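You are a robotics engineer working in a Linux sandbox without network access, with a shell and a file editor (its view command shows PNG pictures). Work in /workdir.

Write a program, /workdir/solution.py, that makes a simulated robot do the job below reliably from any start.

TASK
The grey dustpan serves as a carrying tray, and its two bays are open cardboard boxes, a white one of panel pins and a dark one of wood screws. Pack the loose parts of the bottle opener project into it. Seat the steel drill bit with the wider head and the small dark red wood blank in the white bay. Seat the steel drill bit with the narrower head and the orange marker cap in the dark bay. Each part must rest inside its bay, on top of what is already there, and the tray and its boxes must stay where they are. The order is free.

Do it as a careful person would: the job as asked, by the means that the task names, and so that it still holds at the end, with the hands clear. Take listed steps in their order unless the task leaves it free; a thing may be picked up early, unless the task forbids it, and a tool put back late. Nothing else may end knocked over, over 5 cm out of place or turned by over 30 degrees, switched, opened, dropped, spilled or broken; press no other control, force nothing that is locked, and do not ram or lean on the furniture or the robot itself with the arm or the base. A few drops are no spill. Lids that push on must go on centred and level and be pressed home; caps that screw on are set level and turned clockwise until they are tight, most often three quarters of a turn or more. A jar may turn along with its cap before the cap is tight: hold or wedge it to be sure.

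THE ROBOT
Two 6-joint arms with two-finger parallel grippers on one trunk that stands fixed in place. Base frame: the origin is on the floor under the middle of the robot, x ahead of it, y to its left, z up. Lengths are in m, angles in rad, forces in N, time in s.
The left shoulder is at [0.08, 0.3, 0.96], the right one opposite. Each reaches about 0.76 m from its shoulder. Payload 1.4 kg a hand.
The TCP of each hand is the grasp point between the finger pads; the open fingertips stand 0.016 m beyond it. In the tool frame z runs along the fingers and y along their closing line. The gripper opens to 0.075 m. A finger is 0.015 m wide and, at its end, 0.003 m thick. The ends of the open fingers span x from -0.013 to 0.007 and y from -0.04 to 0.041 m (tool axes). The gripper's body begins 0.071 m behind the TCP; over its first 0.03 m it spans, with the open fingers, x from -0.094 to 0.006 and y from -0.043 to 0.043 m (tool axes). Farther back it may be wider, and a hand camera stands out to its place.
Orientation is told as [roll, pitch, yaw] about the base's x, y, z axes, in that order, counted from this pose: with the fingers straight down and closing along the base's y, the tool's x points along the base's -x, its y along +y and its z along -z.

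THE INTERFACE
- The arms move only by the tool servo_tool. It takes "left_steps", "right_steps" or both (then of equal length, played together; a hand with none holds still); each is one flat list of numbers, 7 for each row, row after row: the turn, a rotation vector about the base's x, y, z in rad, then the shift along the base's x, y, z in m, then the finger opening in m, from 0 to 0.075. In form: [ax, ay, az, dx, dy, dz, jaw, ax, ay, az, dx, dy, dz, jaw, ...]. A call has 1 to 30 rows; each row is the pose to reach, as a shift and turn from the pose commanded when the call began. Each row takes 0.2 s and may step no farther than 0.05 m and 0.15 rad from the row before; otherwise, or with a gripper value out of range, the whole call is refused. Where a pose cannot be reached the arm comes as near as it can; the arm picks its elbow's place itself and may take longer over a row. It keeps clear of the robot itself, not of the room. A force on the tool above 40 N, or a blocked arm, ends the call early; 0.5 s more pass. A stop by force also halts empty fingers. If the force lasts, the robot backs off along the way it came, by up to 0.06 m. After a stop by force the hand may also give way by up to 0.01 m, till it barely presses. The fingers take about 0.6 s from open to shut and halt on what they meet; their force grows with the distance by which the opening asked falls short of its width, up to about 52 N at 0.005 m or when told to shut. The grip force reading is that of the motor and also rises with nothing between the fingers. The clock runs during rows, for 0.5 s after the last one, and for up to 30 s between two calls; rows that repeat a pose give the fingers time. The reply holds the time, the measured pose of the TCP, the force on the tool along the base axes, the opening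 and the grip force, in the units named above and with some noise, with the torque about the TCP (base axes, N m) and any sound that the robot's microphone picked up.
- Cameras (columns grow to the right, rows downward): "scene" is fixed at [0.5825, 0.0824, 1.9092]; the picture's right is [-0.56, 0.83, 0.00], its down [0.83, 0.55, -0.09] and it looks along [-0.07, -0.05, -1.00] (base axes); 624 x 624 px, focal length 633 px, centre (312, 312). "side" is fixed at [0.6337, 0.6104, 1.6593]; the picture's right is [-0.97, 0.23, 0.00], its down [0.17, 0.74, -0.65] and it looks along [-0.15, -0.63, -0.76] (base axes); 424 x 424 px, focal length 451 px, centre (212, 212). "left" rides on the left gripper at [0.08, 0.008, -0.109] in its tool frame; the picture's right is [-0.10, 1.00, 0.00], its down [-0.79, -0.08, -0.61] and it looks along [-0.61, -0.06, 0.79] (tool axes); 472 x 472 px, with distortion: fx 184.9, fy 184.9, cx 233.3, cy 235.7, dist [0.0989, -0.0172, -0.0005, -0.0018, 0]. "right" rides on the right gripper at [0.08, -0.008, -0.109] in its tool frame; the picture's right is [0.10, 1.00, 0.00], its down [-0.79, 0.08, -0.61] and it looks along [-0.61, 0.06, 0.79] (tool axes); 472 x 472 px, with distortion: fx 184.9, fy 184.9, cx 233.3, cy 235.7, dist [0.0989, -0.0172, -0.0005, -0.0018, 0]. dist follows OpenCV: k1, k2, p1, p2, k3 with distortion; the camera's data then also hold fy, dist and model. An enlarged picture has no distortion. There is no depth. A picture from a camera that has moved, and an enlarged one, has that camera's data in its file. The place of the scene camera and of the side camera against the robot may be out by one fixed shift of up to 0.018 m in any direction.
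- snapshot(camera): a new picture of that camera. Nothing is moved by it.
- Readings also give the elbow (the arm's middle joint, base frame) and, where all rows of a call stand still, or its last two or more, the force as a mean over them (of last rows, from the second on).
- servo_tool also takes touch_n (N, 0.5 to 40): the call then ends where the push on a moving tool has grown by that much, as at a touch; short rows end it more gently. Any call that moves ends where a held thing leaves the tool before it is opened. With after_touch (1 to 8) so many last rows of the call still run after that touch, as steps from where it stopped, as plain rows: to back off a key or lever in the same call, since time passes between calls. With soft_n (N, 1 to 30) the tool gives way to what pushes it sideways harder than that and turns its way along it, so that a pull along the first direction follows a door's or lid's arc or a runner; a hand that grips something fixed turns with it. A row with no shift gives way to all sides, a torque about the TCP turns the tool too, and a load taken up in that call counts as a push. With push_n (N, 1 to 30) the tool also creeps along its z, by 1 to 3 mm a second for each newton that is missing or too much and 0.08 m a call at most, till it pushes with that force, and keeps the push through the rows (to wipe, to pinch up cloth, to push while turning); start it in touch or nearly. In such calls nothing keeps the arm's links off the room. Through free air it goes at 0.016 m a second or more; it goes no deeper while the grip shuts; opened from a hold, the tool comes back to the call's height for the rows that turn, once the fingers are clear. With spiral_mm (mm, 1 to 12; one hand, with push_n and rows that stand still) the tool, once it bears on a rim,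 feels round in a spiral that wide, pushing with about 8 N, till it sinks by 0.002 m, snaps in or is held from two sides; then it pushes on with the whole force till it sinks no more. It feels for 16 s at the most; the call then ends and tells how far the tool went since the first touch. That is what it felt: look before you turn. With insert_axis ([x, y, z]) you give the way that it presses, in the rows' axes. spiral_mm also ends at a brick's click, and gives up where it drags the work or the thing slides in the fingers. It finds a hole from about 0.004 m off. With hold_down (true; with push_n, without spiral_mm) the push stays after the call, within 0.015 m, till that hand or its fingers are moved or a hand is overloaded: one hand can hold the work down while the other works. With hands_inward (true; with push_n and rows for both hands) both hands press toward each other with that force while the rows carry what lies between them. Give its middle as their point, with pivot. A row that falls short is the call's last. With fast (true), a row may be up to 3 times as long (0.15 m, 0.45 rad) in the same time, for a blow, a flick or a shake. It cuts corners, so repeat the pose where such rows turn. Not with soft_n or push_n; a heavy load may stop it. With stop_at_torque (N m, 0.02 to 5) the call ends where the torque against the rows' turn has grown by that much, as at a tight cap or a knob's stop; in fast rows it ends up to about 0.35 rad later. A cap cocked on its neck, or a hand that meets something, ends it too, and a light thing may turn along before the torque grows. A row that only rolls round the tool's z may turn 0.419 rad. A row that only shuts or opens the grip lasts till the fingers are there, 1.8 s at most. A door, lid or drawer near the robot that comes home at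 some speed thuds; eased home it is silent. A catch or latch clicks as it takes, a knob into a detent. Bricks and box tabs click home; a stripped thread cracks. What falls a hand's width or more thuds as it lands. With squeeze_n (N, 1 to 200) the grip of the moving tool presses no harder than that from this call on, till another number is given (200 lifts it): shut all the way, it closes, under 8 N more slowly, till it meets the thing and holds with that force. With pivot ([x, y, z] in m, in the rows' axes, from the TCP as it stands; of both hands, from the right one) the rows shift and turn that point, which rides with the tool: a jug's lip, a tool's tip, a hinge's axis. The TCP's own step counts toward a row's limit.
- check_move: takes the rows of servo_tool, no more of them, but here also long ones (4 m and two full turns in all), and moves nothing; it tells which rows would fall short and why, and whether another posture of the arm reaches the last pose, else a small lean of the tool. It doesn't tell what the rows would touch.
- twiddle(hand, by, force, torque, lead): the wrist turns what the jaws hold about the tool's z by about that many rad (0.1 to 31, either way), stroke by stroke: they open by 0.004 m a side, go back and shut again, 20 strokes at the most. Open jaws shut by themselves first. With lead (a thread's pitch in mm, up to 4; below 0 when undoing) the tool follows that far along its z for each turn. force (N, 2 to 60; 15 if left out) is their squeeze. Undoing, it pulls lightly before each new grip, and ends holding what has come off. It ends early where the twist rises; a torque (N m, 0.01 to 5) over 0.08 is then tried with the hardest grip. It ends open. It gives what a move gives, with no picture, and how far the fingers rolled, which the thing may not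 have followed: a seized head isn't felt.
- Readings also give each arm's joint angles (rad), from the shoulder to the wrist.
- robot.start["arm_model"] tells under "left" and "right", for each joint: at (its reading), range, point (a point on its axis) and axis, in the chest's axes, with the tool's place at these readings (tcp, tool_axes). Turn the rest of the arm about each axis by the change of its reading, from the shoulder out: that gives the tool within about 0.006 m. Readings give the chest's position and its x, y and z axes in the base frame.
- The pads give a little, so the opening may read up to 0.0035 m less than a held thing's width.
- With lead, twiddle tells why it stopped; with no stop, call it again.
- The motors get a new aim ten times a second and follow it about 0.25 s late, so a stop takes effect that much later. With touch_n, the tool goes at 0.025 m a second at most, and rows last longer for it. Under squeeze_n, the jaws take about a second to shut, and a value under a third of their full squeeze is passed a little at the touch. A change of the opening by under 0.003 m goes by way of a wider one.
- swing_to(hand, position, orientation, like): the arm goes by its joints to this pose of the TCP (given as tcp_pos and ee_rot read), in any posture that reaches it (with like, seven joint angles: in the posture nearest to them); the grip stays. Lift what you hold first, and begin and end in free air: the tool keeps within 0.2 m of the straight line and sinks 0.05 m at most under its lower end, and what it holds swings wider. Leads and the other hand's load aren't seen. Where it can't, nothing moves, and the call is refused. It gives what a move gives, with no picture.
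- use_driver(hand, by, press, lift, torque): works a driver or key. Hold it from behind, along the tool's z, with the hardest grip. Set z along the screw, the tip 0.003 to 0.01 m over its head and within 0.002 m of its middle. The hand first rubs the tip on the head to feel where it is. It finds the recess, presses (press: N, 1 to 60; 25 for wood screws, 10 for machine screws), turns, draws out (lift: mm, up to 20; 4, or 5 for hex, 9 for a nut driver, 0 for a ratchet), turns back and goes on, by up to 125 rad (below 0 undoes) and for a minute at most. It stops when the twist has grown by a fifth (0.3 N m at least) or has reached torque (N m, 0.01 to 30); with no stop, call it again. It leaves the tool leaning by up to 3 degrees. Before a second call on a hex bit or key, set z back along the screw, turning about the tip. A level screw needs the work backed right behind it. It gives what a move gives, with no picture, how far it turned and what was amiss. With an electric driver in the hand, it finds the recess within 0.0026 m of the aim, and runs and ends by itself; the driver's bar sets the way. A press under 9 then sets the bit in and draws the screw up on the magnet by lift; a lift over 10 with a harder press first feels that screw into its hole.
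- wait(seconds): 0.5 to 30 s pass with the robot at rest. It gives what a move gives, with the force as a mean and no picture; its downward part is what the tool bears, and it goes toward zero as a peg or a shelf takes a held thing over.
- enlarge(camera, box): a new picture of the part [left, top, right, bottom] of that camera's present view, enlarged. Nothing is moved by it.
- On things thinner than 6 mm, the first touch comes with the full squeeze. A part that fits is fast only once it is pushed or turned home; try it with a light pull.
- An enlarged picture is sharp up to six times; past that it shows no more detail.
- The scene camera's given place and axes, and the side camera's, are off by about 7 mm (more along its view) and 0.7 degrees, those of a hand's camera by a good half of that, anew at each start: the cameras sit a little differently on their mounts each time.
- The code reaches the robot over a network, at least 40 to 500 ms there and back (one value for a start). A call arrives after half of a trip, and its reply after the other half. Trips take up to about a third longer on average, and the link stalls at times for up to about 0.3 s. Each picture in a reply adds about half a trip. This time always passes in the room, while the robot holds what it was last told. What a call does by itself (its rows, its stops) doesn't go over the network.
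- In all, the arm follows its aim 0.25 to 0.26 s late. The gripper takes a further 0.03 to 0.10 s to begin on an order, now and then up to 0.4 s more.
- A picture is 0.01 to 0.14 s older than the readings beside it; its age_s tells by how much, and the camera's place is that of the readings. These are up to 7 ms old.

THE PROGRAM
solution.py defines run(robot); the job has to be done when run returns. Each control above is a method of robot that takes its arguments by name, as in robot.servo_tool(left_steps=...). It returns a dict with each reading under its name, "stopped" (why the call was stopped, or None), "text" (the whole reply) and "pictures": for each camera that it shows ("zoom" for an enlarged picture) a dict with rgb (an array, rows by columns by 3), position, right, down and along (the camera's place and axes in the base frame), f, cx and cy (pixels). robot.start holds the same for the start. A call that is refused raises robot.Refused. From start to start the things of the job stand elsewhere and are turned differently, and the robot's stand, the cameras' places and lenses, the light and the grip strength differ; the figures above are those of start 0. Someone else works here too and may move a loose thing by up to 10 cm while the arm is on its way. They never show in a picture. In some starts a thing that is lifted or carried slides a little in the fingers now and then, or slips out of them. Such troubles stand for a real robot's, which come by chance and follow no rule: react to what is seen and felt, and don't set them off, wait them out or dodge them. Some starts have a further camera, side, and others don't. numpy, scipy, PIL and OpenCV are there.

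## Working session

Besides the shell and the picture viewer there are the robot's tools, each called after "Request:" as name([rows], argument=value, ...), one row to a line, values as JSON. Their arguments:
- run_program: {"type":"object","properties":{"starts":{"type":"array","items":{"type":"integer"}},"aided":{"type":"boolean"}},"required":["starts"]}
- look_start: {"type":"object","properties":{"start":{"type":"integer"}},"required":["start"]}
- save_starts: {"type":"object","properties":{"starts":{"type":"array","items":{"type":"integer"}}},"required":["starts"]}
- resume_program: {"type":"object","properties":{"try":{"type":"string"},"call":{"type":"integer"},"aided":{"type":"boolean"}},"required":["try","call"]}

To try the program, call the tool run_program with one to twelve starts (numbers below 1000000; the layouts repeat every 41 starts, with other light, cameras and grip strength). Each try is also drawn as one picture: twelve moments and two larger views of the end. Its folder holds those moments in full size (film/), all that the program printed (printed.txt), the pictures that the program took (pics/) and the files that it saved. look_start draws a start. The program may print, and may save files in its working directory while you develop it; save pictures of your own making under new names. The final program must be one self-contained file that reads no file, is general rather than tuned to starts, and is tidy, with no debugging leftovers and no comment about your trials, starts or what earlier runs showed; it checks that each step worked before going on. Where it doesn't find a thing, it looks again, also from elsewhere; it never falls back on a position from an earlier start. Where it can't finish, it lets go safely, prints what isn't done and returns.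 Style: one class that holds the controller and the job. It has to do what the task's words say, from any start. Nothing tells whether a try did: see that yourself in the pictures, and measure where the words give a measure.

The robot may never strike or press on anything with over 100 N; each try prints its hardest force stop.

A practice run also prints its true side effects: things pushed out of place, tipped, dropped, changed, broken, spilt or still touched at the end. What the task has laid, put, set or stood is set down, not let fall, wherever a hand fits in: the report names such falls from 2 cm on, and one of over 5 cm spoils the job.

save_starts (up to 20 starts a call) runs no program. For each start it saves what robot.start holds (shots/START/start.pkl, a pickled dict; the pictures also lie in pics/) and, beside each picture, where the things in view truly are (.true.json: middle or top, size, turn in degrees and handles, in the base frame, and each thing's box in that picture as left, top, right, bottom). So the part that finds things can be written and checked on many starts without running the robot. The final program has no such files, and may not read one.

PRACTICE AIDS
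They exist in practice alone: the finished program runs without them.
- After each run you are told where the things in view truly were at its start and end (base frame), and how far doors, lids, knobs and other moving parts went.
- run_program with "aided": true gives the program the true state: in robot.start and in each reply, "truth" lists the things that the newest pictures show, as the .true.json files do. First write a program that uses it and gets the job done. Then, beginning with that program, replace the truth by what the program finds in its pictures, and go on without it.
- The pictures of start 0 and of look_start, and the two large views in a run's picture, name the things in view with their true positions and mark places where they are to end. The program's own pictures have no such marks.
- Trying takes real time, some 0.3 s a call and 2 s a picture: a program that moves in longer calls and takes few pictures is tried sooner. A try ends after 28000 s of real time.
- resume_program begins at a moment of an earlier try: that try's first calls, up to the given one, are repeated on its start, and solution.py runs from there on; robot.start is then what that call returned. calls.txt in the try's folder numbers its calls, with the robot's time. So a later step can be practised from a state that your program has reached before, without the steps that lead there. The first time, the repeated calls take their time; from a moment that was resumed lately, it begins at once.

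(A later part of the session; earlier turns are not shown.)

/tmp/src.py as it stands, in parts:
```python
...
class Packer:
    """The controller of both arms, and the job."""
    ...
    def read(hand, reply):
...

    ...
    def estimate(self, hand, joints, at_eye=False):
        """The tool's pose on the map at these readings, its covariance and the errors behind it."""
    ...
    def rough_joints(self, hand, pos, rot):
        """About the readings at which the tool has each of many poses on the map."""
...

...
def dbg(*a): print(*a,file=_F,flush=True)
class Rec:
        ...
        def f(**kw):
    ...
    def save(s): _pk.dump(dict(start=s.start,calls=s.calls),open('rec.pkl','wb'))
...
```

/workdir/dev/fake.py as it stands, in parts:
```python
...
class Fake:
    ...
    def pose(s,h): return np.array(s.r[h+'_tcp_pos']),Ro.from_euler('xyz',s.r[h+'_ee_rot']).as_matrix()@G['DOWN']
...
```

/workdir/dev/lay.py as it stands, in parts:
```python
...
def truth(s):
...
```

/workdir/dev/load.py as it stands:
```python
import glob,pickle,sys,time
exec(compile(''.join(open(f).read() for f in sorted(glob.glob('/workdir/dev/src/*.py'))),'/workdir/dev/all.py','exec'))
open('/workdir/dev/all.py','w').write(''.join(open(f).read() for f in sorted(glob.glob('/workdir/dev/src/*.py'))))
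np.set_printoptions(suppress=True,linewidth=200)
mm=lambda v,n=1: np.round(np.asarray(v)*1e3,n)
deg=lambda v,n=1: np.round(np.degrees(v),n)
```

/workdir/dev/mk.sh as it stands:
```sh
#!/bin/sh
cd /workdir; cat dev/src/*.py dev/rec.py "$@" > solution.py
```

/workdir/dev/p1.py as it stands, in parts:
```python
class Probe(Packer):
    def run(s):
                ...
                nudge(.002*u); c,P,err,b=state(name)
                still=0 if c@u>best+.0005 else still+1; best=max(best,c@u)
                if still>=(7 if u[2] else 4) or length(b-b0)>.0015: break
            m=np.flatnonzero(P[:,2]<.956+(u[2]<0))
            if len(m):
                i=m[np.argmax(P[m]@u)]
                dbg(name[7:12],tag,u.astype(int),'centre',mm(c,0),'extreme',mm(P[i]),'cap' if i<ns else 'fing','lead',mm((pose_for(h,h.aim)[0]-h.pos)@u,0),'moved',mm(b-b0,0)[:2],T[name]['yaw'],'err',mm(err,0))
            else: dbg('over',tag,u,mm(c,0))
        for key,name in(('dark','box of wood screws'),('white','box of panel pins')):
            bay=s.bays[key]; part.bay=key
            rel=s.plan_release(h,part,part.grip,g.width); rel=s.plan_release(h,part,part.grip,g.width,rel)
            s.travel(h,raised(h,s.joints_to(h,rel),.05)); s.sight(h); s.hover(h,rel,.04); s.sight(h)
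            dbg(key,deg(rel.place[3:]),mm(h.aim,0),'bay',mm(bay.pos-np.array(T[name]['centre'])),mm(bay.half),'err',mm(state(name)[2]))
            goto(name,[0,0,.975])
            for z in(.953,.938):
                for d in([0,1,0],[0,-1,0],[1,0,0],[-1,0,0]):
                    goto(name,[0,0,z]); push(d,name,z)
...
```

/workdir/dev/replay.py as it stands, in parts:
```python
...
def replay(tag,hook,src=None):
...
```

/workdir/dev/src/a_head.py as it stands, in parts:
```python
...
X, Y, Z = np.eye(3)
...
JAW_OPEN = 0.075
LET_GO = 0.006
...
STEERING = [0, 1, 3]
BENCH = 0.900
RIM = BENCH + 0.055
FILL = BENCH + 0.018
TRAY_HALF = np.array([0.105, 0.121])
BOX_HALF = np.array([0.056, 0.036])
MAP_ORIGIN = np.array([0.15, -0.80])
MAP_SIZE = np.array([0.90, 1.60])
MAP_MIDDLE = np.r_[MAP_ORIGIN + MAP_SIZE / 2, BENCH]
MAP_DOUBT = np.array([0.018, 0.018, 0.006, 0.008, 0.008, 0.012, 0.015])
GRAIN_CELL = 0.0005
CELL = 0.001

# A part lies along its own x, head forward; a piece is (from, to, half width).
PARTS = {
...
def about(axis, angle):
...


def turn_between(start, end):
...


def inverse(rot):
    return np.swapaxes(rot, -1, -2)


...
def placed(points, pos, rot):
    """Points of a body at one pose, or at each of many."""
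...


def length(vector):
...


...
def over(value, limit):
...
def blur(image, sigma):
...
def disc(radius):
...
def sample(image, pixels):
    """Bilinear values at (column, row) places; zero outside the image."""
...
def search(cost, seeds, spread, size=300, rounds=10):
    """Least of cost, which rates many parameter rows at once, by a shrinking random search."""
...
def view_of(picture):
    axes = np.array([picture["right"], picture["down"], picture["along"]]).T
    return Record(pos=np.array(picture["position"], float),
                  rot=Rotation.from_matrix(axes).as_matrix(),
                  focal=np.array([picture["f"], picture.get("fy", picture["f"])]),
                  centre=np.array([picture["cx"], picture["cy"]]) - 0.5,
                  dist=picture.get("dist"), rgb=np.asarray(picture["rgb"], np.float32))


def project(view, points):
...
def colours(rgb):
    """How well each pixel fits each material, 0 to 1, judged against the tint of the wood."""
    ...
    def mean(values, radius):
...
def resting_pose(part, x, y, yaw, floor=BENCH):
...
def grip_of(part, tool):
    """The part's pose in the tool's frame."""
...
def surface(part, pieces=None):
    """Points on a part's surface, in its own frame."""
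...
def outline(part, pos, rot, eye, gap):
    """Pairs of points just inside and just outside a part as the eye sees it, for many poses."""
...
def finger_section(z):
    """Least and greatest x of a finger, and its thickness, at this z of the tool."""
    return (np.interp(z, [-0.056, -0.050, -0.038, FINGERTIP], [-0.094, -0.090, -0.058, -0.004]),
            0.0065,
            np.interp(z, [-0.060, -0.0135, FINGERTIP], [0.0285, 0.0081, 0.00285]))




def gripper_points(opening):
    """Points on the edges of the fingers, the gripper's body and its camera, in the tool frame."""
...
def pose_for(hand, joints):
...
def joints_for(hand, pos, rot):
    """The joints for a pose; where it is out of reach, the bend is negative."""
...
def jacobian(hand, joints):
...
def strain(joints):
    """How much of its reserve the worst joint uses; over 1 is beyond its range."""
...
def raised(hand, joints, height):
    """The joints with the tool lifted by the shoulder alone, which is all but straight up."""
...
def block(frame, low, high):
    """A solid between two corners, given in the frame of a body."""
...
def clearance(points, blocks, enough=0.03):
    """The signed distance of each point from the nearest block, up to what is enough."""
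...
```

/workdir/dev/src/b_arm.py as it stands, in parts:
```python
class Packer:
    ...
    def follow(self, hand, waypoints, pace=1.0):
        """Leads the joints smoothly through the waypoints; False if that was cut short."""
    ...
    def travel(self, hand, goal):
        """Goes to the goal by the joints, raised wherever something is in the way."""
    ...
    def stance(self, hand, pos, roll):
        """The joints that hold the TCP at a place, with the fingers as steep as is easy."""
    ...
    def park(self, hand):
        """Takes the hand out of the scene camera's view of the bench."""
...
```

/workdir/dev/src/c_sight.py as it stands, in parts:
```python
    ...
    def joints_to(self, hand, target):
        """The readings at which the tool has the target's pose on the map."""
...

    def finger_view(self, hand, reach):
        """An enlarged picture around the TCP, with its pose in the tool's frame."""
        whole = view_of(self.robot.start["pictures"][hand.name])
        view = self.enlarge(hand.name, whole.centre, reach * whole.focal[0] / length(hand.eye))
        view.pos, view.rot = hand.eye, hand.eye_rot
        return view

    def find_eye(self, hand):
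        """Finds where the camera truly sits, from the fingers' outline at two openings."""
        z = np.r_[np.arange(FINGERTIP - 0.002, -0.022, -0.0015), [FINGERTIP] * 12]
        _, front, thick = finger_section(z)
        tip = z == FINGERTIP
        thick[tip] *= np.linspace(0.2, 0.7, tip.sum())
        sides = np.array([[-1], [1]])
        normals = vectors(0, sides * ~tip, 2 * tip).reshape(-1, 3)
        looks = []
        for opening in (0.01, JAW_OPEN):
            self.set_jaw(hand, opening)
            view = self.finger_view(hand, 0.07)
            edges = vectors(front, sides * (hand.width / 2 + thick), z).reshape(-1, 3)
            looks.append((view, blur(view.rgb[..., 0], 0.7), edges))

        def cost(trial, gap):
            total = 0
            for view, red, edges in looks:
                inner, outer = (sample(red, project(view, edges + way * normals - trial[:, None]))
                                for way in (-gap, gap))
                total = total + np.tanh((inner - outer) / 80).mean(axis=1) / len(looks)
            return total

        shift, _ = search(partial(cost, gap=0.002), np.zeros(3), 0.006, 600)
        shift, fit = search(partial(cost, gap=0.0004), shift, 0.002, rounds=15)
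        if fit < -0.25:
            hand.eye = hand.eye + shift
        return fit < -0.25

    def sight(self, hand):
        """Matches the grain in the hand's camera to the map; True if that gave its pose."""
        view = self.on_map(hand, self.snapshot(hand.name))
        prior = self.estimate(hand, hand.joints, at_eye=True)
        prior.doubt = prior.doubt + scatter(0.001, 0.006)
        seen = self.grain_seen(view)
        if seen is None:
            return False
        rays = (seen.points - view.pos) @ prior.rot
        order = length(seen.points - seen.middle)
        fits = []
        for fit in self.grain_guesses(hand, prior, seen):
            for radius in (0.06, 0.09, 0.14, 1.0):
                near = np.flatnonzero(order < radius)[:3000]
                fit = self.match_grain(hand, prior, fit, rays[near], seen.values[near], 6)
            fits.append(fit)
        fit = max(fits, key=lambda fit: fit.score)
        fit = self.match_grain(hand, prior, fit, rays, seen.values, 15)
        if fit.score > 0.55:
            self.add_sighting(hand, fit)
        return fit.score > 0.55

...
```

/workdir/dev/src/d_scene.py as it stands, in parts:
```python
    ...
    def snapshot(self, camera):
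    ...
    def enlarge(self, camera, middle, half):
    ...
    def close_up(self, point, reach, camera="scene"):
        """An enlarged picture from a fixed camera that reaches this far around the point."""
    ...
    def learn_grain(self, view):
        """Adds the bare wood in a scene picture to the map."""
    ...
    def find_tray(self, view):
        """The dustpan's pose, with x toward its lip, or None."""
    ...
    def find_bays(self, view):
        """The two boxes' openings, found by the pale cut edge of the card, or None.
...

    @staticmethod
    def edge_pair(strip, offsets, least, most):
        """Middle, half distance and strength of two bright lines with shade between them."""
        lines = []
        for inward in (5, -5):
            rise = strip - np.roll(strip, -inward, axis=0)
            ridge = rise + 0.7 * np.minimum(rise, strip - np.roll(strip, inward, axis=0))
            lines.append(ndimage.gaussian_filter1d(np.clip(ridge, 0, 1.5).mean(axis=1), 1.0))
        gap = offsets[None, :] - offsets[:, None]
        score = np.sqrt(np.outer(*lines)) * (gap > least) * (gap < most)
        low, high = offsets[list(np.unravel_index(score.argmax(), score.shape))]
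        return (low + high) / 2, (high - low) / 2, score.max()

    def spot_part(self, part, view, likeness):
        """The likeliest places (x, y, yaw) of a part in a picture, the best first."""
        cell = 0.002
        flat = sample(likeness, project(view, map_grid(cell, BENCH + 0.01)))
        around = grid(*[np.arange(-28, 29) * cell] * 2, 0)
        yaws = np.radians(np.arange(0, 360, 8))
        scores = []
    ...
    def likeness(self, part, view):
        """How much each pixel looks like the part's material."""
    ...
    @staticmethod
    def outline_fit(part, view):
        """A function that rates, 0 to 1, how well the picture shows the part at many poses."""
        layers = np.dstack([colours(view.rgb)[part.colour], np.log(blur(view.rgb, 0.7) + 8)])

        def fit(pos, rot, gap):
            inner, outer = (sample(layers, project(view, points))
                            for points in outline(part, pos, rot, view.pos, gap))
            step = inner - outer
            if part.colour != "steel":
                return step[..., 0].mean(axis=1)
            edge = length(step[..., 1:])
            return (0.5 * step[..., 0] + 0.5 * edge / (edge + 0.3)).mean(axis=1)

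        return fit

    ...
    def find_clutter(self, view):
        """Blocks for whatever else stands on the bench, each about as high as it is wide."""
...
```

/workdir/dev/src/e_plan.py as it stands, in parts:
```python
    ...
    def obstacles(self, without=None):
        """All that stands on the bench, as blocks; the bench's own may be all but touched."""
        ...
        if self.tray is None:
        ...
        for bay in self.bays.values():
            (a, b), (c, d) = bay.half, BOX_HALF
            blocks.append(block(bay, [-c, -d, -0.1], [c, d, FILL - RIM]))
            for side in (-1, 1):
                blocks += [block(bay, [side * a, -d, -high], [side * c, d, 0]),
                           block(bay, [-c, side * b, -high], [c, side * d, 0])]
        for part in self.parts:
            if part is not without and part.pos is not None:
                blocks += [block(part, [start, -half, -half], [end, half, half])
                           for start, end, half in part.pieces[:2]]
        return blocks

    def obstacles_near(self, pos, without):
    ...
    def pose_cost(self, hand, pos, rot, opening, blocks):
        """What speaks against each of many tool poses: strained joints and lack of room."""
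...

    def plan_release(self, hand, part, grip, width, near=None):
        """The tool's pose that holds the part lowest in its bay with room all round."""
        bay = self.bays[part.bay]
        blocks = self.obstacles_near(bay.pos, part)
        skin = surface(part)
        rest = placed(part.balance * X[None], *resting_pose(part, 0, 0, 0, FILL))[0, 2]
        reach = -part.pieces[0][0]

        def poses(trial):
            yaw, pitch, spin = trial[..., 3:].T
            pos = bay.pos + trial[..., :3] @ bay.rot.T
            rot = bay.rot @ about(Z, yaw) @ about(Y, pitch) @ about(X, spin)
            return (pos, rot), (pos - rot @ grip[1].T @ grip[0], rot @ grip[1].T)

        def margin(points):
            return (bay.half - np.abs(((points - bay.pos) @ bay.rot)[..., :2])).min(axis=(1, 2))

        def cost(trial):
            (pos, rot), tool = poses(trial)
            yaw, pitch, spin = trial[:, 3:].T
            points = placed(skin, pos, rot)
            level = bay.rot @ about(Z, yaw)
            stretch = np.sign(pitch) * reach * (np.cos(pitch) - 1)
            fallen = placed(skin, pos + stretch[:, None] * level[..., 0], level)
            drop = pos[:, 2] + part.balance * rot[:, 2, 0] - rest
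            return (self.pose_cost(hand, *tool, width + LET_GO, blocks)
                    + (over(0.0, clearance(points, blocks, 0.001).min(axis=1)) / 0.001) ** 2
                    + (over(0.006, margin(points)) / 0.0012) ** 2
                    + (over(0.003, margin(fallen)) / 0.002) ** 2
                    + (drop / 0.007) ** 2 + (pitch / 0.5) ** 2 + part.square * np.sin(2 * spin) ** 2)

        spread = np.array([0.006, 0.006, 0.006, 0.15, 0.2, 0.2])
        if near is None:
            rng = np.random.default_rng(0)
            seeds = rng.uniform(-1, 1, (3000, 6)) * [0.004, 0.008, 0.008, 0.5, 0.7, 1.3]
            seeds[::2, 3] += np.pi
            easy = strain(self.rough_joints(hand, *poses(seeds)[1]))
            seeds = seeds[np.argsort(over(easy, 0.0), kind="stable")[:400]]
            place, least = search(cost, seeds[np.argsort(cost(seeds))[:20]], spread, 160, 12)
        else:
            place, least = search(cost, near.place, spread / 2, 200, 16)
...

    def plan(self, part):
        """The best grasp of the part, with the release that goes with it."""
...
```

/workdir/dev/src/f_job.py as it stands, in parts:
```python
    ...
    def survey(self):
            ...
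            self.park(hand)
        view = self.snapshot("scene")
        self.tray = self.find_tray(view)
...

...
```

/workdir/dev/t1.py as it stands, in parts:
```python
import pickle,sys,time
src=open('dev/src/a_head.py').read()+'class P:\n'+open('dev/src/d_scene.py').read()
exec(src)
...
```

```bash
cd /workdir && cut -c1-170 runs/013_start14/dbg.txt | sed 's/  */ /g'
```

```text
dark [ -1.5 2.3 -12.4] [ 196. 803. 508. 1277. -14. -1831.] bay [ -4. -22.5 25. ] [46. 29.] err [ -4. -22.6 0.8]
wood 0.953 [0 1 0] centre [ 3. 20. 948.] extreme [ 6.2 46.3 952.5] cap lead 10.0 moved [0. 0.] -90.0 err [ -5. -20. -1.]
wood 0.953 [ 0 -1 0] centre [ -1. -18. 958.] extreme [ 2.8 -44.4 954.9] cap lead 10.0 moved [0. 0.] -90.0 err [ -4. -25. -1.]
wood 0.953 [1 0 0] centre [ 19. 5. 945.] extreme [ 30. 12.7 942.7] fing lead 8.0 moved [2. 0.] -90.0 err [ -4. -24. -0.]
wood 0.953 [-1 0 0] centre [-21. -5. 963.] extreme [-29.9 -7.6 955.9] fing lead 8.0 moved [-2. 0.] -90.0 err [ -6. -21. -2.]
wood 0.938 [0 1 0] centre [ 2. 24. 931.] extreme [ 5. 50.4 934.9] cap lead 15.0 moved [0. 1.] -90.0 err [ -5. -19. -1.]
wood 0.938 [ 0 -1 0] centre [ -3. -20. 944.] extreme [ 0.5 -46.5 940.8] cap lead 10.0 moved [ 0. -1.] -90.0 err [ -4. -25. -1.]
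wood 0.938 [1 0 0] centre [ 19. 3. 934.] extreme [ 30. 10.6 931.3] fing lead 7.0 moved [0. 0.] -90.0 err [ -4. -24. -0.]
wood 0.938 [-1 0 0] centre [-17. -4. 948.] extreme [-29.6 3.3 952.8] fing lead 10.0 moved [-1. 0.] -91.0 err [ -6. -21. -1.]
wood floor [ 0 0 -1] centre [ 1. 1. 923.] extreme [ 2.4 26.7 915.1] cap lead 27.0 moved [0. 0.] -91.0 err [ -5. -24. -3.]
wood top [ 0 0 -1] centre [ -1. 51. 967.] extreme [ -8.4 47.8 958.7] fing lead 16.0 moved [0. 0.] -91.0 err [ -4. -24. -2.]
wood top [ 0 0 -1] centre [ 2. -51. 966.] extreme [ 6.3 -25.6 958.3] cap lead 12.0 moved [0. 0.] -91.0 err [ -5. -22. -2.]
wood top [ 0 0 -1] centre [ 30. 4. 963.] extreme [ 22.5 1.1 954.3] fing lead 15.0 moved [0. 0.] -91.0 err [ -5. -22. -2.]
wood top [ 0 0 -1] centre [-31. 0. 963.] extreme [-30.2 26.1 954.8] cap lead 20.0 moved [0. 0.] -91.0 err [ -5. -20. -3.]
white [ 8.6 3.1 -23.1] [ 423. 828. 513. 1074. -83. -1868.] bay [ -1.5 -23.8 25. ] [49.5 31.9] err [ -4.1 -22.9 -1.9]
panel 0.953 [0 1 0] centre [ 4. 23. 946.] extreme [ 5.8 49.8 947.1] cap lead 10.0 moved [0. 0.] -90.0 err [ -4. -21. -1.]
panel 0.953 [ 0 -1 0] centre [ 0. -20. 955.] extreme [ -4. -46.6 954.3] cap lead 8.0 moved [0. 0.] -90.0 err [ -3. -26. -1.]
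panel 0.953 [1 0 0] centre [ 18. 9. 946.] extreme [ 29.6 8. 944.9] fing lead 8.0 moved [3. 0.] -90.0 err [ -2. -26. -0.]
panel 0.953 [-1 0 0] centre [-20. -1. 962.] extreme [-28.7 5.1 953.5] fing lead 12.0 moved [-2. 0.] -90.0 err [ -5. -21. -1.]
panel 0.938 [0 1 0] centre [ 5. 25. 931.] extreme [ 6.9 51.8 931.8] cap lead 7.0 moved [0. 1.] -90.0 err [ -4. -22. 0.]
panel 0.938 [ 0 -1 0] centre [ -1. -20. 946.] extreme [ -6.1 -46.4 945.2] cap lead 16.0 moved [ 0. -1.] -89.0 err [ -3. -27. -1.]
panel 0.938 [1 0 0] centre [ 19. 8. 929.] extreme [ 30.6 6.3 927.5] fing lead 6.0 moved [1. 0.] -89.0 err [ -2. -25. -0.]
panel 0.938 [-1 0 0] centre [-10. 0. 942.] extreme [-29.9 5.3 955.1] fing lead 17.0 moved [-2. 0.] -89.0 err [ -4. -21. -1.]
panel floor [ 0 0 -1] centre [ -0. -2. 929.] extreme [ -0.1 23.5 920.6] cap lead 21.0 moved [0. 0.] -88.0 err [ -3. -25. -2.]
panel top [ 0 0 -1] centre [ 2. 52. 969.] extreme [ -3.8 48.2 959.5] fing lead 16.0 moved [0. 1.] -88.0 err [ -3. -24. -2.]
panel top [ 0 0 -1] centre [ 0. -50. 968.] extreme [ -7.6 -42.7 959.6] fing lead 15.0 moved [0. 0.] -88.0 err [ -3. -24. -3.]
panel top [ 0 0 -1] centre [ 30. 1. 962.] extreme [ 24.1 -2.3 952.5] fing lead 18.0 moved [0. 0.] -88.0 err [ -4. -23. -2.]
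panel top [ 0 0 -1] centre [-30. 2. 963.] extreme [-31.2 27.5 954.4] cap lead 23.0 moved [0. 0.] -88.0 err [ -4. -22. -2.]
```

```bash
cd /workdir/dev && cat > t7.py <<'E'
from replay import *
st={}
def hook(G,p,k,n,kw,r):
    mm=G['mm']; T={t['name']:t for t in r.get('truth') or []}
    if k==38:
        for key,name in(('dark','box of wood screws'),('white','box of panel pins')): print(key,mm(p.bays[key].pos-p.robot.truth[name]['centre']),mm(p.bays[key].half))
        for q in p.parts: print(q.name,mm(q.pos-p.robot.truth[G['NAMES'][q.name[:4]]]['centre']))
    for h in p.hands:
        if h.load and G['NAMES'][h.load.name[:4]] in T and (n=='snapshot' or st.get('n')=='snapshot'):
            t=T[G['NAMES'][h.load.name[:4]]]; e=p.estimate(h,h.joints); c=e.pos+e.rot@h.load.grip[0]
            if n=='snapshot': st['t']=t
            print(k,h.load.name[:4],'before' if n=='snapshot' else 'after ',mm(c-st['t']['centre']),'read-true',mm(h.pos+h.rot@h.load.grip[0]-st['t']['centre']),st['t']['tilt'],G['deg'](np.arccos((e.rot@h.load.grip[1])[2,0])),end='\n' if n!='snapshot' else ' | ')
    st['n']=n
replay(sys.argv[1],hook)
E
python t7.py 010_start2 | sed 's/  */ /g'
```

```text
dark [-9.5 8.7 25. ] [46. 29.]
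white [-9.1 7.7 25. ] [49.8 32. ]
wide drill bit [-16.1 5.1 0.8]
wood blank [-14.2 3.8 0.8]
narrow drill bit [-12. 12.3 -0.1]
marker cap [-10.4 9.7 0.8]Traceback (most recent call last):
  File "/workdir/dev/t7.py", line 14, in <module>
    replay(sys.argv[1],hook)
    ~~~~~~^^^^^^^^^^^^^^^^^^
  File "/workdir/dev/replay.py", line 19, in replay
    try: P.run()
         ~~~~~^^
  File "/workdir/runs/010_start2/solution.py", line 1078, in run
    self.pick(part, grasp)
    ~~~~~~~~~^^^^^^^^^^^^^
  File "/workdir/runs/010_start2/solution.py", line 1047, in pick
    self.lift(hand, 0.05)
    ~~~~~~~~~^^^^^^^^^^^^
  File "/workdir/runs/010_start2/solution.py", line 1031, in lift
    return self.follow(hand, raised(hand, hand.aim, height), 0.3)
           ~~~~~~~~~~~^^^^^^^^^^^^^^^^^^^^^^^^^^^^^^^^^^^^^^^^^^^
  File "/workdir/runs/010_start2/solution.py", line 431, in follow
    return all(self.servo(hand, aims[first:first + 30]) for first in range(0, len(aims), 30))
  File "/workdir/runs/010_start2/solution.py", line 431, in <genexpr>
    return all(self.servo(hand, aims[first:first + 30]) for first in range(0, len(aims), 30))
               ~~~~~~~~~~^^^^^^^^^^^^^^^^^^^^^^^^^^^^^^
  File "/workdir/runs/010_start2/solution.py", line 415, in servo
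    reply = self.robot.servo_tool(**{f"{hand.name}_steps": rows.ravel().tolist()})
  File "/workdir/runs/010_start2/solution.py", line 1095, in f
    r=getattr(s._r,name)(**kw); s.calls.append((name,kw,{k:v for k,v in r.items() if k!='text'}))
  File "/workdir/dev/replay.py", line 15, in f
    if hook(G,P,s.k,*c): raise End
       ~~~~^^^^^^^^^^^^
  File "/workdir/dev/t7.py", line 12, in hook
    print(k,h.load.name[:4],'before' if n=='snapshot' else 'after ',mm(c-st['t']['centre']),'read-true',mm(h.pos+h.rot@h.load.grip[0]-st['t']['centre']),st['t']['tilt'],G['deg'](np.arccos((e.rot@h.load.grip[1])[2,0])),end='\n' if n!='snapshot' else ' | ')
                                                                         ~~^^^^^
KeyError: 't'
```

```bash
cd /workdir/dev && sed -i "s/st.get('n')=='snapshot')/st.get('n')=='snapshot' and st.get('l'))/; s/    st\['n'\]=n/    st['n']=n; st['l']=any(h.load for h in p.hands)/" t7.py && python t7.py 010_start2 | sed 's/  */ /g' | tail -n +7
```

```text
52 wide before [-11.1 9. 1.4] read-true [ 5. -1.3 -0.7] 81 98.9 | 53 wide after [-13.3 12.9 0.3] read-true [ 5. -1.3 -0.7] 81 98.6
58 wide before [-13.6 12.4 0.5] read-true [ 4.7 -2.1 -0.6] 80 99.0 | 59 wide after [-13.7 13.7 1. ] read-true [ 4.7 -2.1 -0.6] 80 99.1
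89 wood before [-12.4 10.8 -0. ] read-true [ 5.7 -0.4 -2.4] 9 90.2 | 90 wood after [-13.5 11.6 -0.7] read-true [ 5.7 -0.4 -2.4] 9 90.1
94 wood before [-13.5 12.7 -0.1] read-true [ 5.4 0.5 -1.9] 8 88.6 | 95 wood after [-13.9 13.4 -0. ] read-true [ 5.4 0.5 -1.9] 8 88.7
119 narr before [-9.5 6.1 1. ] read-true [ 0.4 -6.1 -1.5] 102 79.1 | 120 narr after [-10.4 8.5 -0.3] read-true [ 0.4 -6.1 -1.5] 102 79.0
127 narr before [-10. 8.1 -0.1] read-true [ 0.9 -6.6 -1.4] 101 79.2 | 128 narr after [-10.2 9.6 -0.4] read-true [ 0.9 -6.6 -1.4] 101 79.1
156 mark before [-11.2 11.5 -1.8] read-true [-1.4 -3.1 -3.3] 95 85.0 | 157 mark after [-11.4 10.8 -1.8] read-true [-1.4 -3.1 -3.3] 95 85.0
163 mark before [-12.1 9.8 -1.2] read-true [-2.2 -4.1 -2.8] 94 85.4 | 164 mark after [-12.1 9.6 -1.2] read-true [-2.2 -4.1 -2.8] 94 85.4
```

```bash
cd /workdir && python - <<'E'
import sys; sys.path.insert(0,'dev'); from ed import *
rep('a_head.py','FILL = BENCH + 0.018','FILL = BENCH + 0.007')
rep('a_head.py','BOX_HALF = np.array([0.056, 0.036])\n','BOX_HALF = np.array([0.056, 0.036])\nBOTTOM_HALF = np.array([0.053, 0.031])\nCARD = 0.0014\n')
rep('a_head.py','CELL = 0.001\n\n','\n')
rep('a_head.py','''0.00285]))




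def''','''0.00285]))


def''')
rep('e_plan.py','''            (a, b), (c, d) = bay.half, BOX_HALF
            blocks.append(block(bay, [-c, -d, -0.1], [c, d, FILL - RIM]))
            for side in (-1, 1):
                blocks += [block(bay, [side * a, -d, -high], [side * c, d, 0]),
                           block(bay, [-c, side * b, -high], [c, side * d, 0])]
        for part in self.parts:
            if part is not without and part.pos is not None:
                blocks += [block(part, [start, -half, -half], [end, half, half])
                           for start, end, half in part.pieces[:2]]
        return blocks
''','''            (a, b), (c, d) = bay.half - CARD, BOX_HALF
            blocks.append(block(bay, [-c, -d, -0.1], [c, d, FILL - RIM]))
            for side in (-1, 1):
                blocks += [block(bay, [side * a, -d, -high], [side * c, d, 0]),
                           block(bay, [-c, side * b, -high], [c, side * d, 0])]
        return blocks + self.loose_blocks(without)

    def loose_blocks(self, without):
        return [block(part, [start, -half, -half], [end, half, half])
                for part in self.parts if part is not without and part.pos is not None
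                for start, end, half in part.pieces[:2]]
''')
fn('e_plan.py','plan_release','''
    def plan_release(self, hand, part, grip, width, near=None):
        """The tool's pose that holds the part low in its bay, and the slanting way in.

        The boxes are narrowest at the mouth, so a long part dips in with one end first.
        """
        bay = self.bays[part.bay]
        blocks, others = self.obstacles_near(bay.pos, part), self.loose_blocks(part)
        skin = surface(part)
        ends = skin[:, 0] == skin[:, 0].min(), skin[:, 0] > skin[:, 0].max() - 0.004
        rest = placed(part.balance * X[None], *resting_pose(part, 0, 0, 0, FILL))[0, 2]
        mouth = bay.half - CARD

        def poses(trial):
            yaw, pitch, spin = trial[..., 3:6].T
            pos = bay.pos + trial[..., :3] @ bay.rot.T
            rot = bay.rot @ about(Z, yaw) @ about(Y, pitch) @ about(X, spin)
            return (pos, rot), (pos - rot @ grip[1].T @ grip[0], rot @ grip[1].T)

        def cost(trial):
            (pos, rot), tool = poses(trial)
            pitch, spin, slope = trial[:, 4:].T
            points = placed(skin, pos, rot)
            flat, height = np.split((points - bay.pos) @ bay.rot, [2], axis=-1)
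            depth = over(0.0, height)
            passing = (mouth - np.abs(flat + depth * slope[:, None, None] * X[:2])).min(axis=1)
            inside = mouth + (BOTTOM_HALF - mouth) * depth / (RIM - FILL) - np.abs(flat)
            sunk = np.maximum(over(FILL + 0.002, points[..., 2]), -clearance(points, others, 0.001))
            proud = np.max([height[:, end, 0].min(axis=1) for end in ends], axis=0)
            drop = pos[:, 2] + part.balance * rot[:, 2, 0] - rest
            return (self.pose_cost(hand, *tool, width + LET_GO, blocks)
                    + ((over(0.009, passing) / 0.002) ** 2).sum(axis=1)
                    + (over(0.004, inside.min(axis=(1, 2))) / 0.002) ** 2
                    + (sunk.max(axis=1) / 0.001) ** 2 + (over(proud, -0.006) / 0.006) ** 2
                    + (drop / 0.014) ** 2 + (over(drop, 0.036) / 0.003) ** 2
                    + (pitch / 0.5) ** 2 + (slope / 0.4) ** 2 + part.square * np.sin(2 * spin) ** 2)

        spread = np.array([0.006, 0.006, 0.006, 0.15, 0.2, 0.2, 0.15])
        if near is None:
            rng = np.random.default_rng(0)
            seeds = rng.uniform(-1, 1, (3000, 7)) * [0.004, 0.008, 0.01, 0.4, 0.7, 1.3, 0.3]
            seeds[:, 2] -= 0.01
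            seeds[::2, 3] += np.pi
            easy = strain(self.rough_joints(hand, *poses(seeds)[1]))
            seeds = seeds[np.argsort(over(easy, 0.0), kind="stable")[:400]]
            place, least = search(cost, seeds[np.argsort(cost(seeds))[:20]], spread, 160, 12)
        else:
            place, least = search(cost, near.place, spread / 2, 200, 16)
        pos, rot = poses(place)[1]
        return Record(pos=pos, rot=rot, place=place, cost=least, up=Z + place[6] * bay.rot[:, 0])
''')
E
cat > dev/t6.py <<'E'
exec(open('dev/load.py').read())
sys.path.insert(0,'dev'); from lay import truth
I=lambda v:'['+' '.join('%d'%round(x) for x in np.ravel(v))+']'
def desc(p,h,part,g):
    r=g.release; bay=p.bays[part.bay]; gp,gr=grip_of(part,g); pos=r.pos+r.rot@gp; rot=r.rot@gr
    pts=placed(surface(part),pos,rot); pts=pts+over(RIM,pts[:,2:])*r.up; m=(bay.half-CARD-np.abs(((pts-bay.pos)@bay.rot)[:,:2])).min(0)
    room=clearance(placed(gripper_points(g.width+LET_GO),r.pos,r.rot),p.obstacles(part)).min()
    rest=placed(part.balance*X[None],*resting_pose(part,0,0,0,FILL))[0,2]
    J=lambda t:I(joints_for(h,t.pos,t.rot)[[2,3,5]]*100)
    return f"{part.name[:4]} {h.name[0]}{g.by_ends} gc {g.cost-r.cost:.0f} t{deg(np.arccos(-g.rot[2,2])):.0f} grip {I(mm(gp)[::2])} {J(g)} | rc {r.cost:.0f} {I(mm(r.place[:3]))} {I(deg(r.place[3:6]))} s{r.place[6]:.2f} {J(r)} marg {I(mm(m))} room {mm(room):.0f} drop {mm(pos[2]+part.balance*rot[2,0]-rest):.0f}",pos,rot
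def setup(s):
    T=truth(s); p=Packer(Record(start=pickle.load(open(f'shots/{s}/start.pkl','rb')))); w=np.array(T['box of panel pins']['centre'])*[1,1,0]
    p.tray=Record(pos=w+[.025,-.051,BENCH],rot=np.eye(3))
    p.bays=dict(white=Record(pos=w+[0,0,RIM],rot=about(Z,np.pi/2),half=np.array([.0497,.032])),dark=Record(pos=w+[0,-.113,RIM],rot=about(Z,np.pi/2),half=np.array([.0462,.029])))
    p.clutter=[block(Record(pos=w+[.012,.4,BENCH],rot=np.eye(3)),[-.045,-.045,0],[.045,.045,.042])]
    for part,n,y in zip(p.parts,['35 mm Forstner bit','red hardwood blank','20 mm Forstner bit','orange marker cap'],(149,T['red hardwood blank']['yaw'],166,90)):
        part.pos,part.rot=resting_pose(part,*T[n]['centre'][:2],np.radians(y))
    return p,w
if __name__=='__main__':
  for s in map(int,sys.argv[1:]):
    p,w=setup(s); print('start',s,w[:2])
    for part in p.parts:
        t=time.time(); g=p.plan(part); c=g.cost-g.release.cost; g.release=p.plan_release(g.hand,part,grip_of(part,g),g.width,g.release); g.cost=c+g.release.cost
        d,pos,rot=desc(p,g.hand,part,g); print('  ',d,'%.0fs'%(time.time()-t))
        part.pos,part.rot=resting_pose(part,*pos[:2],np.arctan2(rot[1,0],rot[0,0]),FILL)
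E
python dev/t6.py 2 7 0 12 15 19
```

```text
start 2 [0.57 0.05]
   wide l0 gc 1 t30 grip [-9 12] [123 67 -35] | rc 4 [-7 -7 -18] [16 -29 -31] s0.21 [50 102 -109] marg [8 8] room 4 drop 22 1s
   wood l0 gc 0 t4 grip [0 7] [69 136 94] | rc 5 [-12 -6 -11] [-5 3 -22] s0.09 [43 119 193] marg [8 9] room 4 drop 26 1s
   narr r0 gc 1 t36 grip [-6 16] [105 65 -45] | rc 5 [6 -6 -19] [168 -30 30] s-0.29 [52 105 116] marg [8 9] room 4 drop 23 0s
   mark r0 gc 0 t4 grip [0 10] [112 121 -166] | rc 2 [8 -10 -22] [3 4 -22] s0.03 [52 114 -187] marg [9 10] room 3 drop 19 1s
start 7 [ 0.67 -0.05]
   wide l0 gc 2 t38 grip [-8 13] [56 75 -20] | rc 19 [-3 7 1] [-5 -21 -56] s0.33 [40 57 -163] marg [5 9] room 2 drop 39 0s
   wood r1 gc 4 t48 grip [0 9] [63 50 -18] | rc 6 [6 -5 -4] [182 11 6] s-0.01 [52 47 -37] marg [13 13] room 4 drop 33 1s
   narr r0 gc 3 t41 grip [-11 23] [66 65 -29] | rc 6 [6 -11 -17] [176 -31 48] s-0.30 [48 88 168] marg [8 9] room 4 drop 26 0s
   mark r1 gc 3 t20 grip [0 12] [66 106 1] | rc 3 [1 -8 -17] [2 0 -26] s0.02 [52 65 -15] marg [18 12] room 4 drop 24 0s
start 0 [0.67 0.05]
   wide l0 gc 1 t32 grip [-9 15] [55 89 -44] | rc 9 [-5 -6 -4] [16 -23 -41] s0.31 [48 64 -135] marg [7 8] room 4 drop 34 0s
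   wood l0 gc 1 t44 grip [0 9] [62 63 32] | rc 9 [2 -6 0] [180 17 46] s-0.01 [47 68 -152] marg [15 9] room 3 drop 37 0s
   narr r0 gc 4 t41 grip [-11 23] [42 79 -44] | rc 9 [5 -12 -13] [176 -29 54] s-0.31 [44 75 161] marg [7 8] room 3 drop 29 0s
   mark r1 gc 3 t20 grip [0 12] [55 112 -18] | rc 4 [4 -9 -12] [4 -2 -34] s-0.00 [51 49 -23] marg [14 10] room 4 drop 29 1s
start 12 [ 0.62 -0.05]
   wide l0 gc 1 t30 grip [-9 12] [70 85 -19] | rc 12 [-4 2 -2] [-10 -24 -48] s0.34 [48 70 -157] marg [6 9] room 3 drop 37 1s
   wood l0 gc 2 t52 grip [0 8] [50 45 6] | rc 8 [4 -7 -1] [0 -20 -46] s0.01 [49 65 -142] marg [12 9] room 4 drop 36 0s
   narr r0 gc 1 t32 grip [-6 16] [65 84 -27] | rc 5 [-6 -4 -19] [15 -30 -28] s0.29 [50 112 -176] marg [8 9] room 4 drop 23 0s
   mark r0 gc 1 t0 grip [0 10] [71 139 149] | rc 3 [-2 -11 -19] [179 -4 25] s-0.04 [50 108 -175] marg [16 10] room 3 drop 22 1s
start 15 [0.62 0.  ]
   wide l0 gc 1 t30 grip [-9 12] [82 81 -27] | rc 8 [-5 -6 -6] [16 -24 -48] s0.29 [49 72 -124] marg [7 9] room 4 drop 33 0s
   wood l1 gc 5941 t56 grip [-2 11] [-65 65 29] | rc 6 [8 -10 -4] [181 9 1] s-0.04 [52 56 27] marg [12 9] room 4 drop 34 0s
   narr r0 gc 1 t32 grip [-6 16] [57 90 -35] | rc 5 [-6 -4 -18] [15 -30 -30] s0.30 [48 109 -186] marg [9 9] room 4 drop 25 0s
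   mark r0 gc 0 t8 grip [0 11] [74 136 -152] | rc 3 [6 -11 -17] [1 7 -28] s-0.01 [50 101 -175] marg [12 10] room 3 drop 25 1s
start 19 [0.62 0.  ]
   wide l0 gc 1 t30 grip [-9 12] [82 81 -27] | rc 8 [-5 -6 -6] [16 -24 -48] s0.29 [49 72 -123] marg [7 9] room 4 drop 33 0s
   wood l1 gc 4237 t56 grip [-2 11] [-28 67 30] | rc 6 [8 -11 -4] [180 9 0] s-0.01 [52 56 25] marg [11 9] room 4 drop 33 0s
   narr r0 gc 1 t32 grip [-6 16] [57 90 -35] | rc 5 [-6 -4 -18] [16 -29 -30] s0.29 [47 110 -185] marg [8 8] room 4 drop 25 0s
   mark r0 gc 0 t8 grip [0 11] [74 136 -152] | rc 3 [7 -10 -16] [1 7 -28] s-0.00 [51 100 -174] marg [11 10] room 3 drop 25 1s
```

```bash
cd /workdir && python - <<'E'
import sys; sys.path.insert(0,'dev'); from ed import *
fn('b_arm.py','steer','''
    def steer(self, hand, pos, within=0.001, under=0.001, up=Z):
        """Leads the soft joints on, down a line to a place on the map or until something is met.

        Heading and wrist pitch, which have the least friction, correct sideways; the shoulder
        lowers, and raises only a tool that is well too low. Gives the shift that is left.
        """
        for _ in range(16):
            miss = pos - self.estimate(hand, hand.joints).pos
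            aside = miss + up * over(-miss[2], 0.0)
            lower = miss[2] < -under
            if length(aside[:2]) < within and not lower and miss[2] < 0.006 or self.presses(hand):
                break
            rise = max(0.8 * miss[2] - 0.001, -0.012) if lower else over(miss[2], 0.003)
            rise *= rise > 0 or length(aside[:2]) < within + 0.002
            rates = jacobian(hand, hand.joints)[:3, STEERING]
            aim = hand.aim.copy()
            aim[STEERING] += np.linalg.solve(rates, [*aside[:2], 0.0] + rise * up)
            if not self.follow(hand, hand.joints + np.clip(aim - hand.joints, -0.07, 0.07), 0.2):
                break
        return pos - self.estimate(hand, hand.joints).pos

    @staticmethod
    def presses(hand):
        """Whether the tool is held up by something, well above where it is aimed."""
        return hand.pos[2] - pose_for(hand, hand.aim)[0][2] > 0.018
''')
fn('c_sight.py','on_map','''
    def on_map(self, hand, view, at_eye=False):
        """Gives a picture that the hand's camera has just taken its pose on the map."""
        tool = self.estimate(hand, hand.joints, at_eye)
        view.pos, view.rot = tool.pos + tool.rot @ hand.eye, tool.rot @ hand.eye_rot
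        return view

    @staticmethod
    def in_tool(hand, view):
        """Gives a hand's picture its pose in the tool's frame, and marks what the gripper hides."""
        view.pos, view.rot = hand.eye, hand.eye_rot
        points = gripper_points(hand.width)
        fingers, body = points[:, 2] > -0.058, np.abs(points[:, 2] + 0.075) < 0.02
        hidden = np.zeros(view.rgb.shape[:2], np.uint8)
        for chosen in (fingers & (points[:, 1] > 0), fingers & (points[:, 1] < 0), body):
            for half in (points[:, 2] > -0.014, points[:, 2] < -0.010):
                if (chosen & half).any():
                    corners = np.round(project(view, points[chosen & half])).astype(np.int32)
                    cv2.fillConvexPoly(hidden, cv2.convexHull(corners), 1)
        view.hidden = cv2.dilate(hidden, disc(0.008 * view.focal[0]))
        return view
''')
fn('c_sight.py','finger_view','''
    def finger_view(self, hand):
        """An enlarged picture around the TCP, with its pose in the tool's frame."""
        whole = view_of(self.robot.start["pictures"][hand.name])
        return self.in_tool(hand, self.enlarge(hand.name, whole.centre, 0.55 * whole.focal[0]))
''')
rep('c_sight.py','self.finger_view(hand, 0.07)','self.finger_view(hand)')
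rep('c_sight.py','''    def sight(self, hand):
        """Matches the grain in the hand's camera to the map; True if that gave its pose."""
        view = self.on_map(hand, self.snapshot(hand.name))
''','''    def look(self, hand):
        """A new picture from the hand's camera, placed on the map by the grain that it shows."""
        view = self.in_tool(hand, self.snapshot(hand.name))
        view.matched = self.sight(hand, self.on_map(hand, view, at_eye=True))
        return self.on_map(hand, view)

    def sight(self, hand, view):
        """Matches the grain in a hand's picture to the map; True if that gave the hand's pose."""
''')
rep('a_head.py','''dist=picture.get("dist"), rgb=np.asarray(picture["rgb"], np.float32))''','''dist=picture.get("dist"), rgb=np.asarray(picture["rgb"], np.float32),
                  hidden=np.zeros(picture["rgb"].shape[:2]))''')
fn('d_scene.py','outline_fit','''
    @staticmethod
    def outline_fit(part, view):
        """A function that rates, 0 to 1, how well the picture shows the part at many poses."""
        layers = np.dstack([view.hidden, colours(view.rgb)[part.colour],
                            np.log(blur(view.rgb[..., ::2], 0.7) + 8)]).astype(np.float32)

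        def fit(pos, rot, gap):
            inner, outer = (sample(layers, project(view, points))
                            for points in outline(part, pos, rot, view.pos, gap))
            step, seen = inner - outer, (1 - inner[..., 0]) * (1 - outer[..., 0])
            rating = step[..., 1]
            if part.colour == "steel":
                edge = length(step[..., 2:])
                rating = 0.5 * rating + 0.5 * edge / (edge + 0.25)
            return (seen * rating + (1 - seen) * 0.25).mean(axis=1)

        return fit
''')
E
cat > dev/src/f_job.py <<'E'

    # ------------------------------------------------------------------ the job

    def survey(self):
        for hand in self.hands:
            self.park(hand)
        view = self.snapshot("scene")
        self.tray = self.find_tray(view)
        close = self.close_up(self.tray.pos, 0.14)
        self.bays = self.find_bays(close)
        for x, y in ((-0.03, 0.24), (-0.03, -0.24), (0.17, 0.22), (0.17, -0.22), (0.22, 0.0),
                     (0.03, 0.44), (0.0, -0.44)):
            self.learn_grain(self.close_up(self.tray.pos + [x, y, 0], 0.14))
        for part in self.parts:
            self.find_part(part, view)
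        self.find_clutter(view)

    def find_part(self, part, view):
        guess = self.spot_part(part, view, self.likeness(part, view))[0]
        close = self.close_up(np.r_[guess[:2], BENCH], 0.09)
        found = self.fit_resting(part, close, guess)
        part.pos, part.rot = found.pos, found.rot

    def calibrate(self, hand):
        spot = self.tray.pos + [-0.06, hand.side * 0.24, 0.11]
        self.travel(hand, self.stance(hand, spot, 1.3 * hand.side))
        self.find_eye(hand)
        self.look(hand)
        for roll in (0.0, -1.3):
            self.travel(hand, self.stance(hand, spot, roll * hand.side))
            self.look(hand)

    def hover(self, hand, target, height):
        goal = raised(hand, self.joints_to(hand, target), height)
        return self.follow(hand, [raised(hand, goal, 0.015), goal], 0.5)

    def lift(self, hand, height):
        return self.follow(hand, raised(hand, hand.aim, height), 0.3)

    def confirm(self, part, grasp):
        found = self.fit_resting(part, self.look(grasp.hand), [*part.pos[:2], heading_of(part.rot)])
        if found.score < 0.38 or length(found.pos - part.pos) > 0.012:
            return False
        turn = found.rot @ part.rot.T
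        grasp.pos, grasp.rot = found.pos + turn @ (grasp.pos - part.pos), turn @ grasp.rot
        part.pos, part.rot = found.pos, found.rot
        return True

    def pick(self, part, grasp):
        hand = grasp.hand
        self.set_jaw(hand, JAW_OPEN)
        self.travel(hand, raised(hand, self.joints_to(hand, grasp), 0.055))
        if not self.confirm(part, grasp):
            return False
        self.hover(hand, grasp, 0.04)
        self.steer(hand, grasp.pos + 0.035 * Z, under=0.004)
        if not self.confirm(part, grasp):
            return False
        self.set_jaw(hand, grasp.opening)
        self.steer(hand, grasp.pos)
        self.set_jaw(hand, 0.0)
        if hand.width < grasp.width - 0.004:
            self.set_jaw(hand, grasp.opening)
            self.lift(hand, 0.05)
            return False
        self.finger_view(hand)
        pos, rot = grip_of(part, self.estimate(hand, hand.joints))
        part.grip = pos * [1, 0, 1], rot
        hand.load = part
        self.lift(hand, 0.04)
        self.finger_view(hand)
        return hand.width > grasp.width - 0.004

    def place(self, part, grasp):
        hand = grasp.hand
        release = self.plan_release(hand, part, part.grip, grasp.width, grasp.release)
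        points = np.vstack([gripper_points(grasp.width), placed(surface(part), *part.grip)])
        above = RIM - placed(points, release.pos, release.rot)[:, 2].min()
        entry = Record(pos=release.pos + above * (release.up - Z), rot=release.rot)
        self.travel(hand, raised(hand, self.joints_to(hand, entry), above + 0.02))
        self.steer(hand, entry.pos + (above + 0.008) * Z, under=0.004)
        self.snapshot(hand.name)
        self.finger_view(hand)
        if hand.width < grasp.width - 0.004:
            return False
        self.steer(hand, release.pos, up=release.up)
        self.snapshot(hand.name)
        self.finger_view(hand)
        self.set_jaw(hand, grasp.width + LET_GO)
        hand.load = None
        self.lift(hand, above + 0.03)
        self.snapshot(hand.name)
        pos, rot = release.pos + release.rot @ part.grip[0], release.rot @ part.grip[1]
        part.pos, part.rot = resting_pose(part, *pos[:2], heading_of(rot), FILL)
        return True

    def run(self):
        self.survey()
        for hand in self.hands:
            self.calibrate(hand)
            self.park(hand)
        for part in self.parts:
            for _ in range(2):
                grasp = self.plan(part)
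                if grasp.cost > 150:
                    break
                done = self.pick(part, grasp) and self.place(part, grasp)
                grasp.hand.load = None
                self.park(grasp.hand)
                view = self.snapshot("scene")
                self.close_up(self.tray.pos, 0.14)
                if done:
                    break
                self.find_part(part, view)
E
python - <<'E'
import sys; sys.path.insert(0,'/workdir/dev'); from ed import *
rep('a_head.py','''def inverse(rot):''','''def heading_of(rot):
    return np.arctan2(rot[1, 0], rot[0, 0])


def inverse(rot):''')
E
cat > dev/trace.py <<'E'
NAMES={'wide':'35 mm Forstner bit','wood':'red hardwood blank','narr':'20 mm Forstner bit','mark':'orange marker cap'}
BOX={'white':'box of panel pins','dark':'box of wood screws'}
I=lambda v:'['+' '.join('%d'%round(x) for x in np.ravel(v))+']'
F=lambda v:'['+' '.join('%.1f'%x for x in np.ravel(v))+']'
class Traced(Packer):
    def tr(s,part):
        t=s.robot.truth.get(NAMES[part.name[:4]]); b=s.robot.truth.get(BOX[part.bay])
        return t and b and I(mm(np.array(t['centre'])-np.array(b['centre'])*[1,1,0]))+'t%d'%t['tilt']
    def n(s): return '#%d'%len(s.robot.calls)
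    def match_grain(s,*a): s.lastfit=Packer.match_grain(s,*a); return s.lastfit
    def sight(s,h,v):
        s.lastfit=None; e=s.estimate(h,h.joints,True); r=Packer.sight(s,h,v); f=s.lastfit
        dbg(s.n(),'  sight',h.name[0],r,*(['%.2f'%f.score,F(mm(f.pos-e.pos)),F(deg(turn_between(e.rot,f.rot)))] if f else [])); return r
    def find_eye(s,h):
        e=h.eye; r=Packer.find_eye(s,h); dbg(s.n(),'  eye',r,F(mm(h.eye-e))); return r
    def fit_resting(s,part,view,*a):
        r=Packer.fit_resting(s,part,view,*a); dbg(s.n(),'  fit',part.name[:4],'%.2f'%r.score,*([F(mm(r.pos-part.pos)),F(deg(turn_between(part.rot,r.rot))[2])] if part.pos is not None else [])); return r
    def steer(s,h,*a,**k):
        n=len(s.robot.calls); r=Packer.steer(s,h,*a,**k); dbg(s.n(),'  steer' if not s.presses(h) else 'BLOCKED',len(s.robot.calls)-n,F(mm(r)),'lead',I(mm(h.pos[2]-pose_for(h,h.aim)[0][2])),h.load and s.tr(h.load) or ''); return r
    def set_jaw(s,h,w):
        p=h.pos; r=Packer.set_jaw(s,h,w); dbg(s.n(),'  jaw',mm(w),mm(h.width),'moved',F(mm(h.pos-p))); return r
    def plan(s,part,*a):
        g=Packer.plan(s,part,*a); dbg(s.n(),'PLAN',part.name[:4],s.tr(part),*([g.hand.name[0],g.by_ends,'%.0f %.0f'%(g.cost-g.release.cost,g.release.cost),'tilt',I(deg(np.arccos(-g.rot[2,2]))),I(mm(g.release.place[:3])),I(deg(g.release.place[3:6]))] if g else [])); return g
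    def pick(s,part,*a):
        r=Packer.pick(s,part,*a); dbg(s.n(),'  picked' if r else 'NOT PICKED',s.tr(part)); return r
    def place(s,part,*a):
        r=Packer.place(s,part,*a); dbg(s.n(),'placed' if r else 'NOT PLACED',s.tr(part)); return r
def run(robot):
    R=Rec(robot); t=_time.process_time()
    try: Traced(R).run()
    finally: R.save(); dbg('cpu %.0f'%(_time.process_time()-t))
E
dev/mk.sh dev/trace.py; N=1500 python dev/fake.py 1
```

```text
10]t0 l 1 4 4 tilt [40] [-9 -5 -11] [-8 5 -16]
#59   jaw 75.0 75.0 moved [0.0 0.0 0.0]
#61   sight l True 0.95 [-0.0 -0.0 0.0] [0.0 0.0 0.0]
#61   fit wood 0.46 [-28.8 7.0 0.0] [-2.0]
#61 NOT PICKED [-23 243 910]t0
#65   fit wood 1.00 [0.0 0.0 0.0] [0.0]
#65 PLAN narr [13 -118 908]t94 r 0 1 5 tilt [36] [6 -10 -18] [175 -31 32]
#66   jaw 75.0 75.0 moved [0.0 0.0 0.0]
#68   sight r True 0.96 [-0.0 0.1 0.1] [0.0 0.0 0.0]
#68   fit narr 0.38 [-14.8 -0.4 0.0] [1.2]
#68 NOT PICKED [13 -118 908]t94
#72   fit narr 0.53 [0.0 0.0 0.0] [0.0]
#72 PLAN narr [13 -118 908]t94 r 0 1 5 tilt [36] [6 -10 -18] [175 -31 32]
#73   jaw 75.0 75.0 moved [0.0 0.0 0.0]
#75   sight r True 0.96 [-0.0 0.1 0.1] [0.0 0.0 -0.0]
#75   fit narr 0.38 [-14.8 -0.4 0.0] [1.1]
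#75 NOT PICKED [13 -118 908]t94
#79   fit narr 0.53 [0.0 0.0 0.0] [0.0]
#79 PLAN mark [-99 -143 906]t90 r 0 0 3 tilt [0] [2 -11 -18] [180 -4 27]
#80   jaw 75.0 75.0 moved [0.0 0.0 0.0]
#82   sight r True 0.99 [-0.0 0.0 0.1] [0.0 0.0 -0.0]
#82   fit mark 0.89 [-0.3 0.2 0.0] [0.8]
#84   steer 1 [0.0 -0.0 -0.0] lead [0] 
#85   sight r True 0.99 [0.0 0.0 0.0] [0.0 0.0 0.0]
#85   fit mark 0.86 [0.1 0.3 0.0] [0.1]
#86   jaw 29.6 29.6 moved [0.0 0.0 0.0]
#90   steer 4 [0.0 -0.0 0.8] lead [0] 
#91   jaw 0.0 10.0 moved [0.0 0.0 0.0]
#94   picked [-99 -143 906]t90
#96   steer 1 [0.1 0.0 -1.4] lead [0] [-99 -143 906]t90
#102   steer 4 [0.0 -0.0 0.5] lead [0] [-99 -143 906]t90
#105   jaw 19.6 19.6 moved [0.0 0.0 0.0]
#107 placed [-99 -143 906]t90
cpu 30
```

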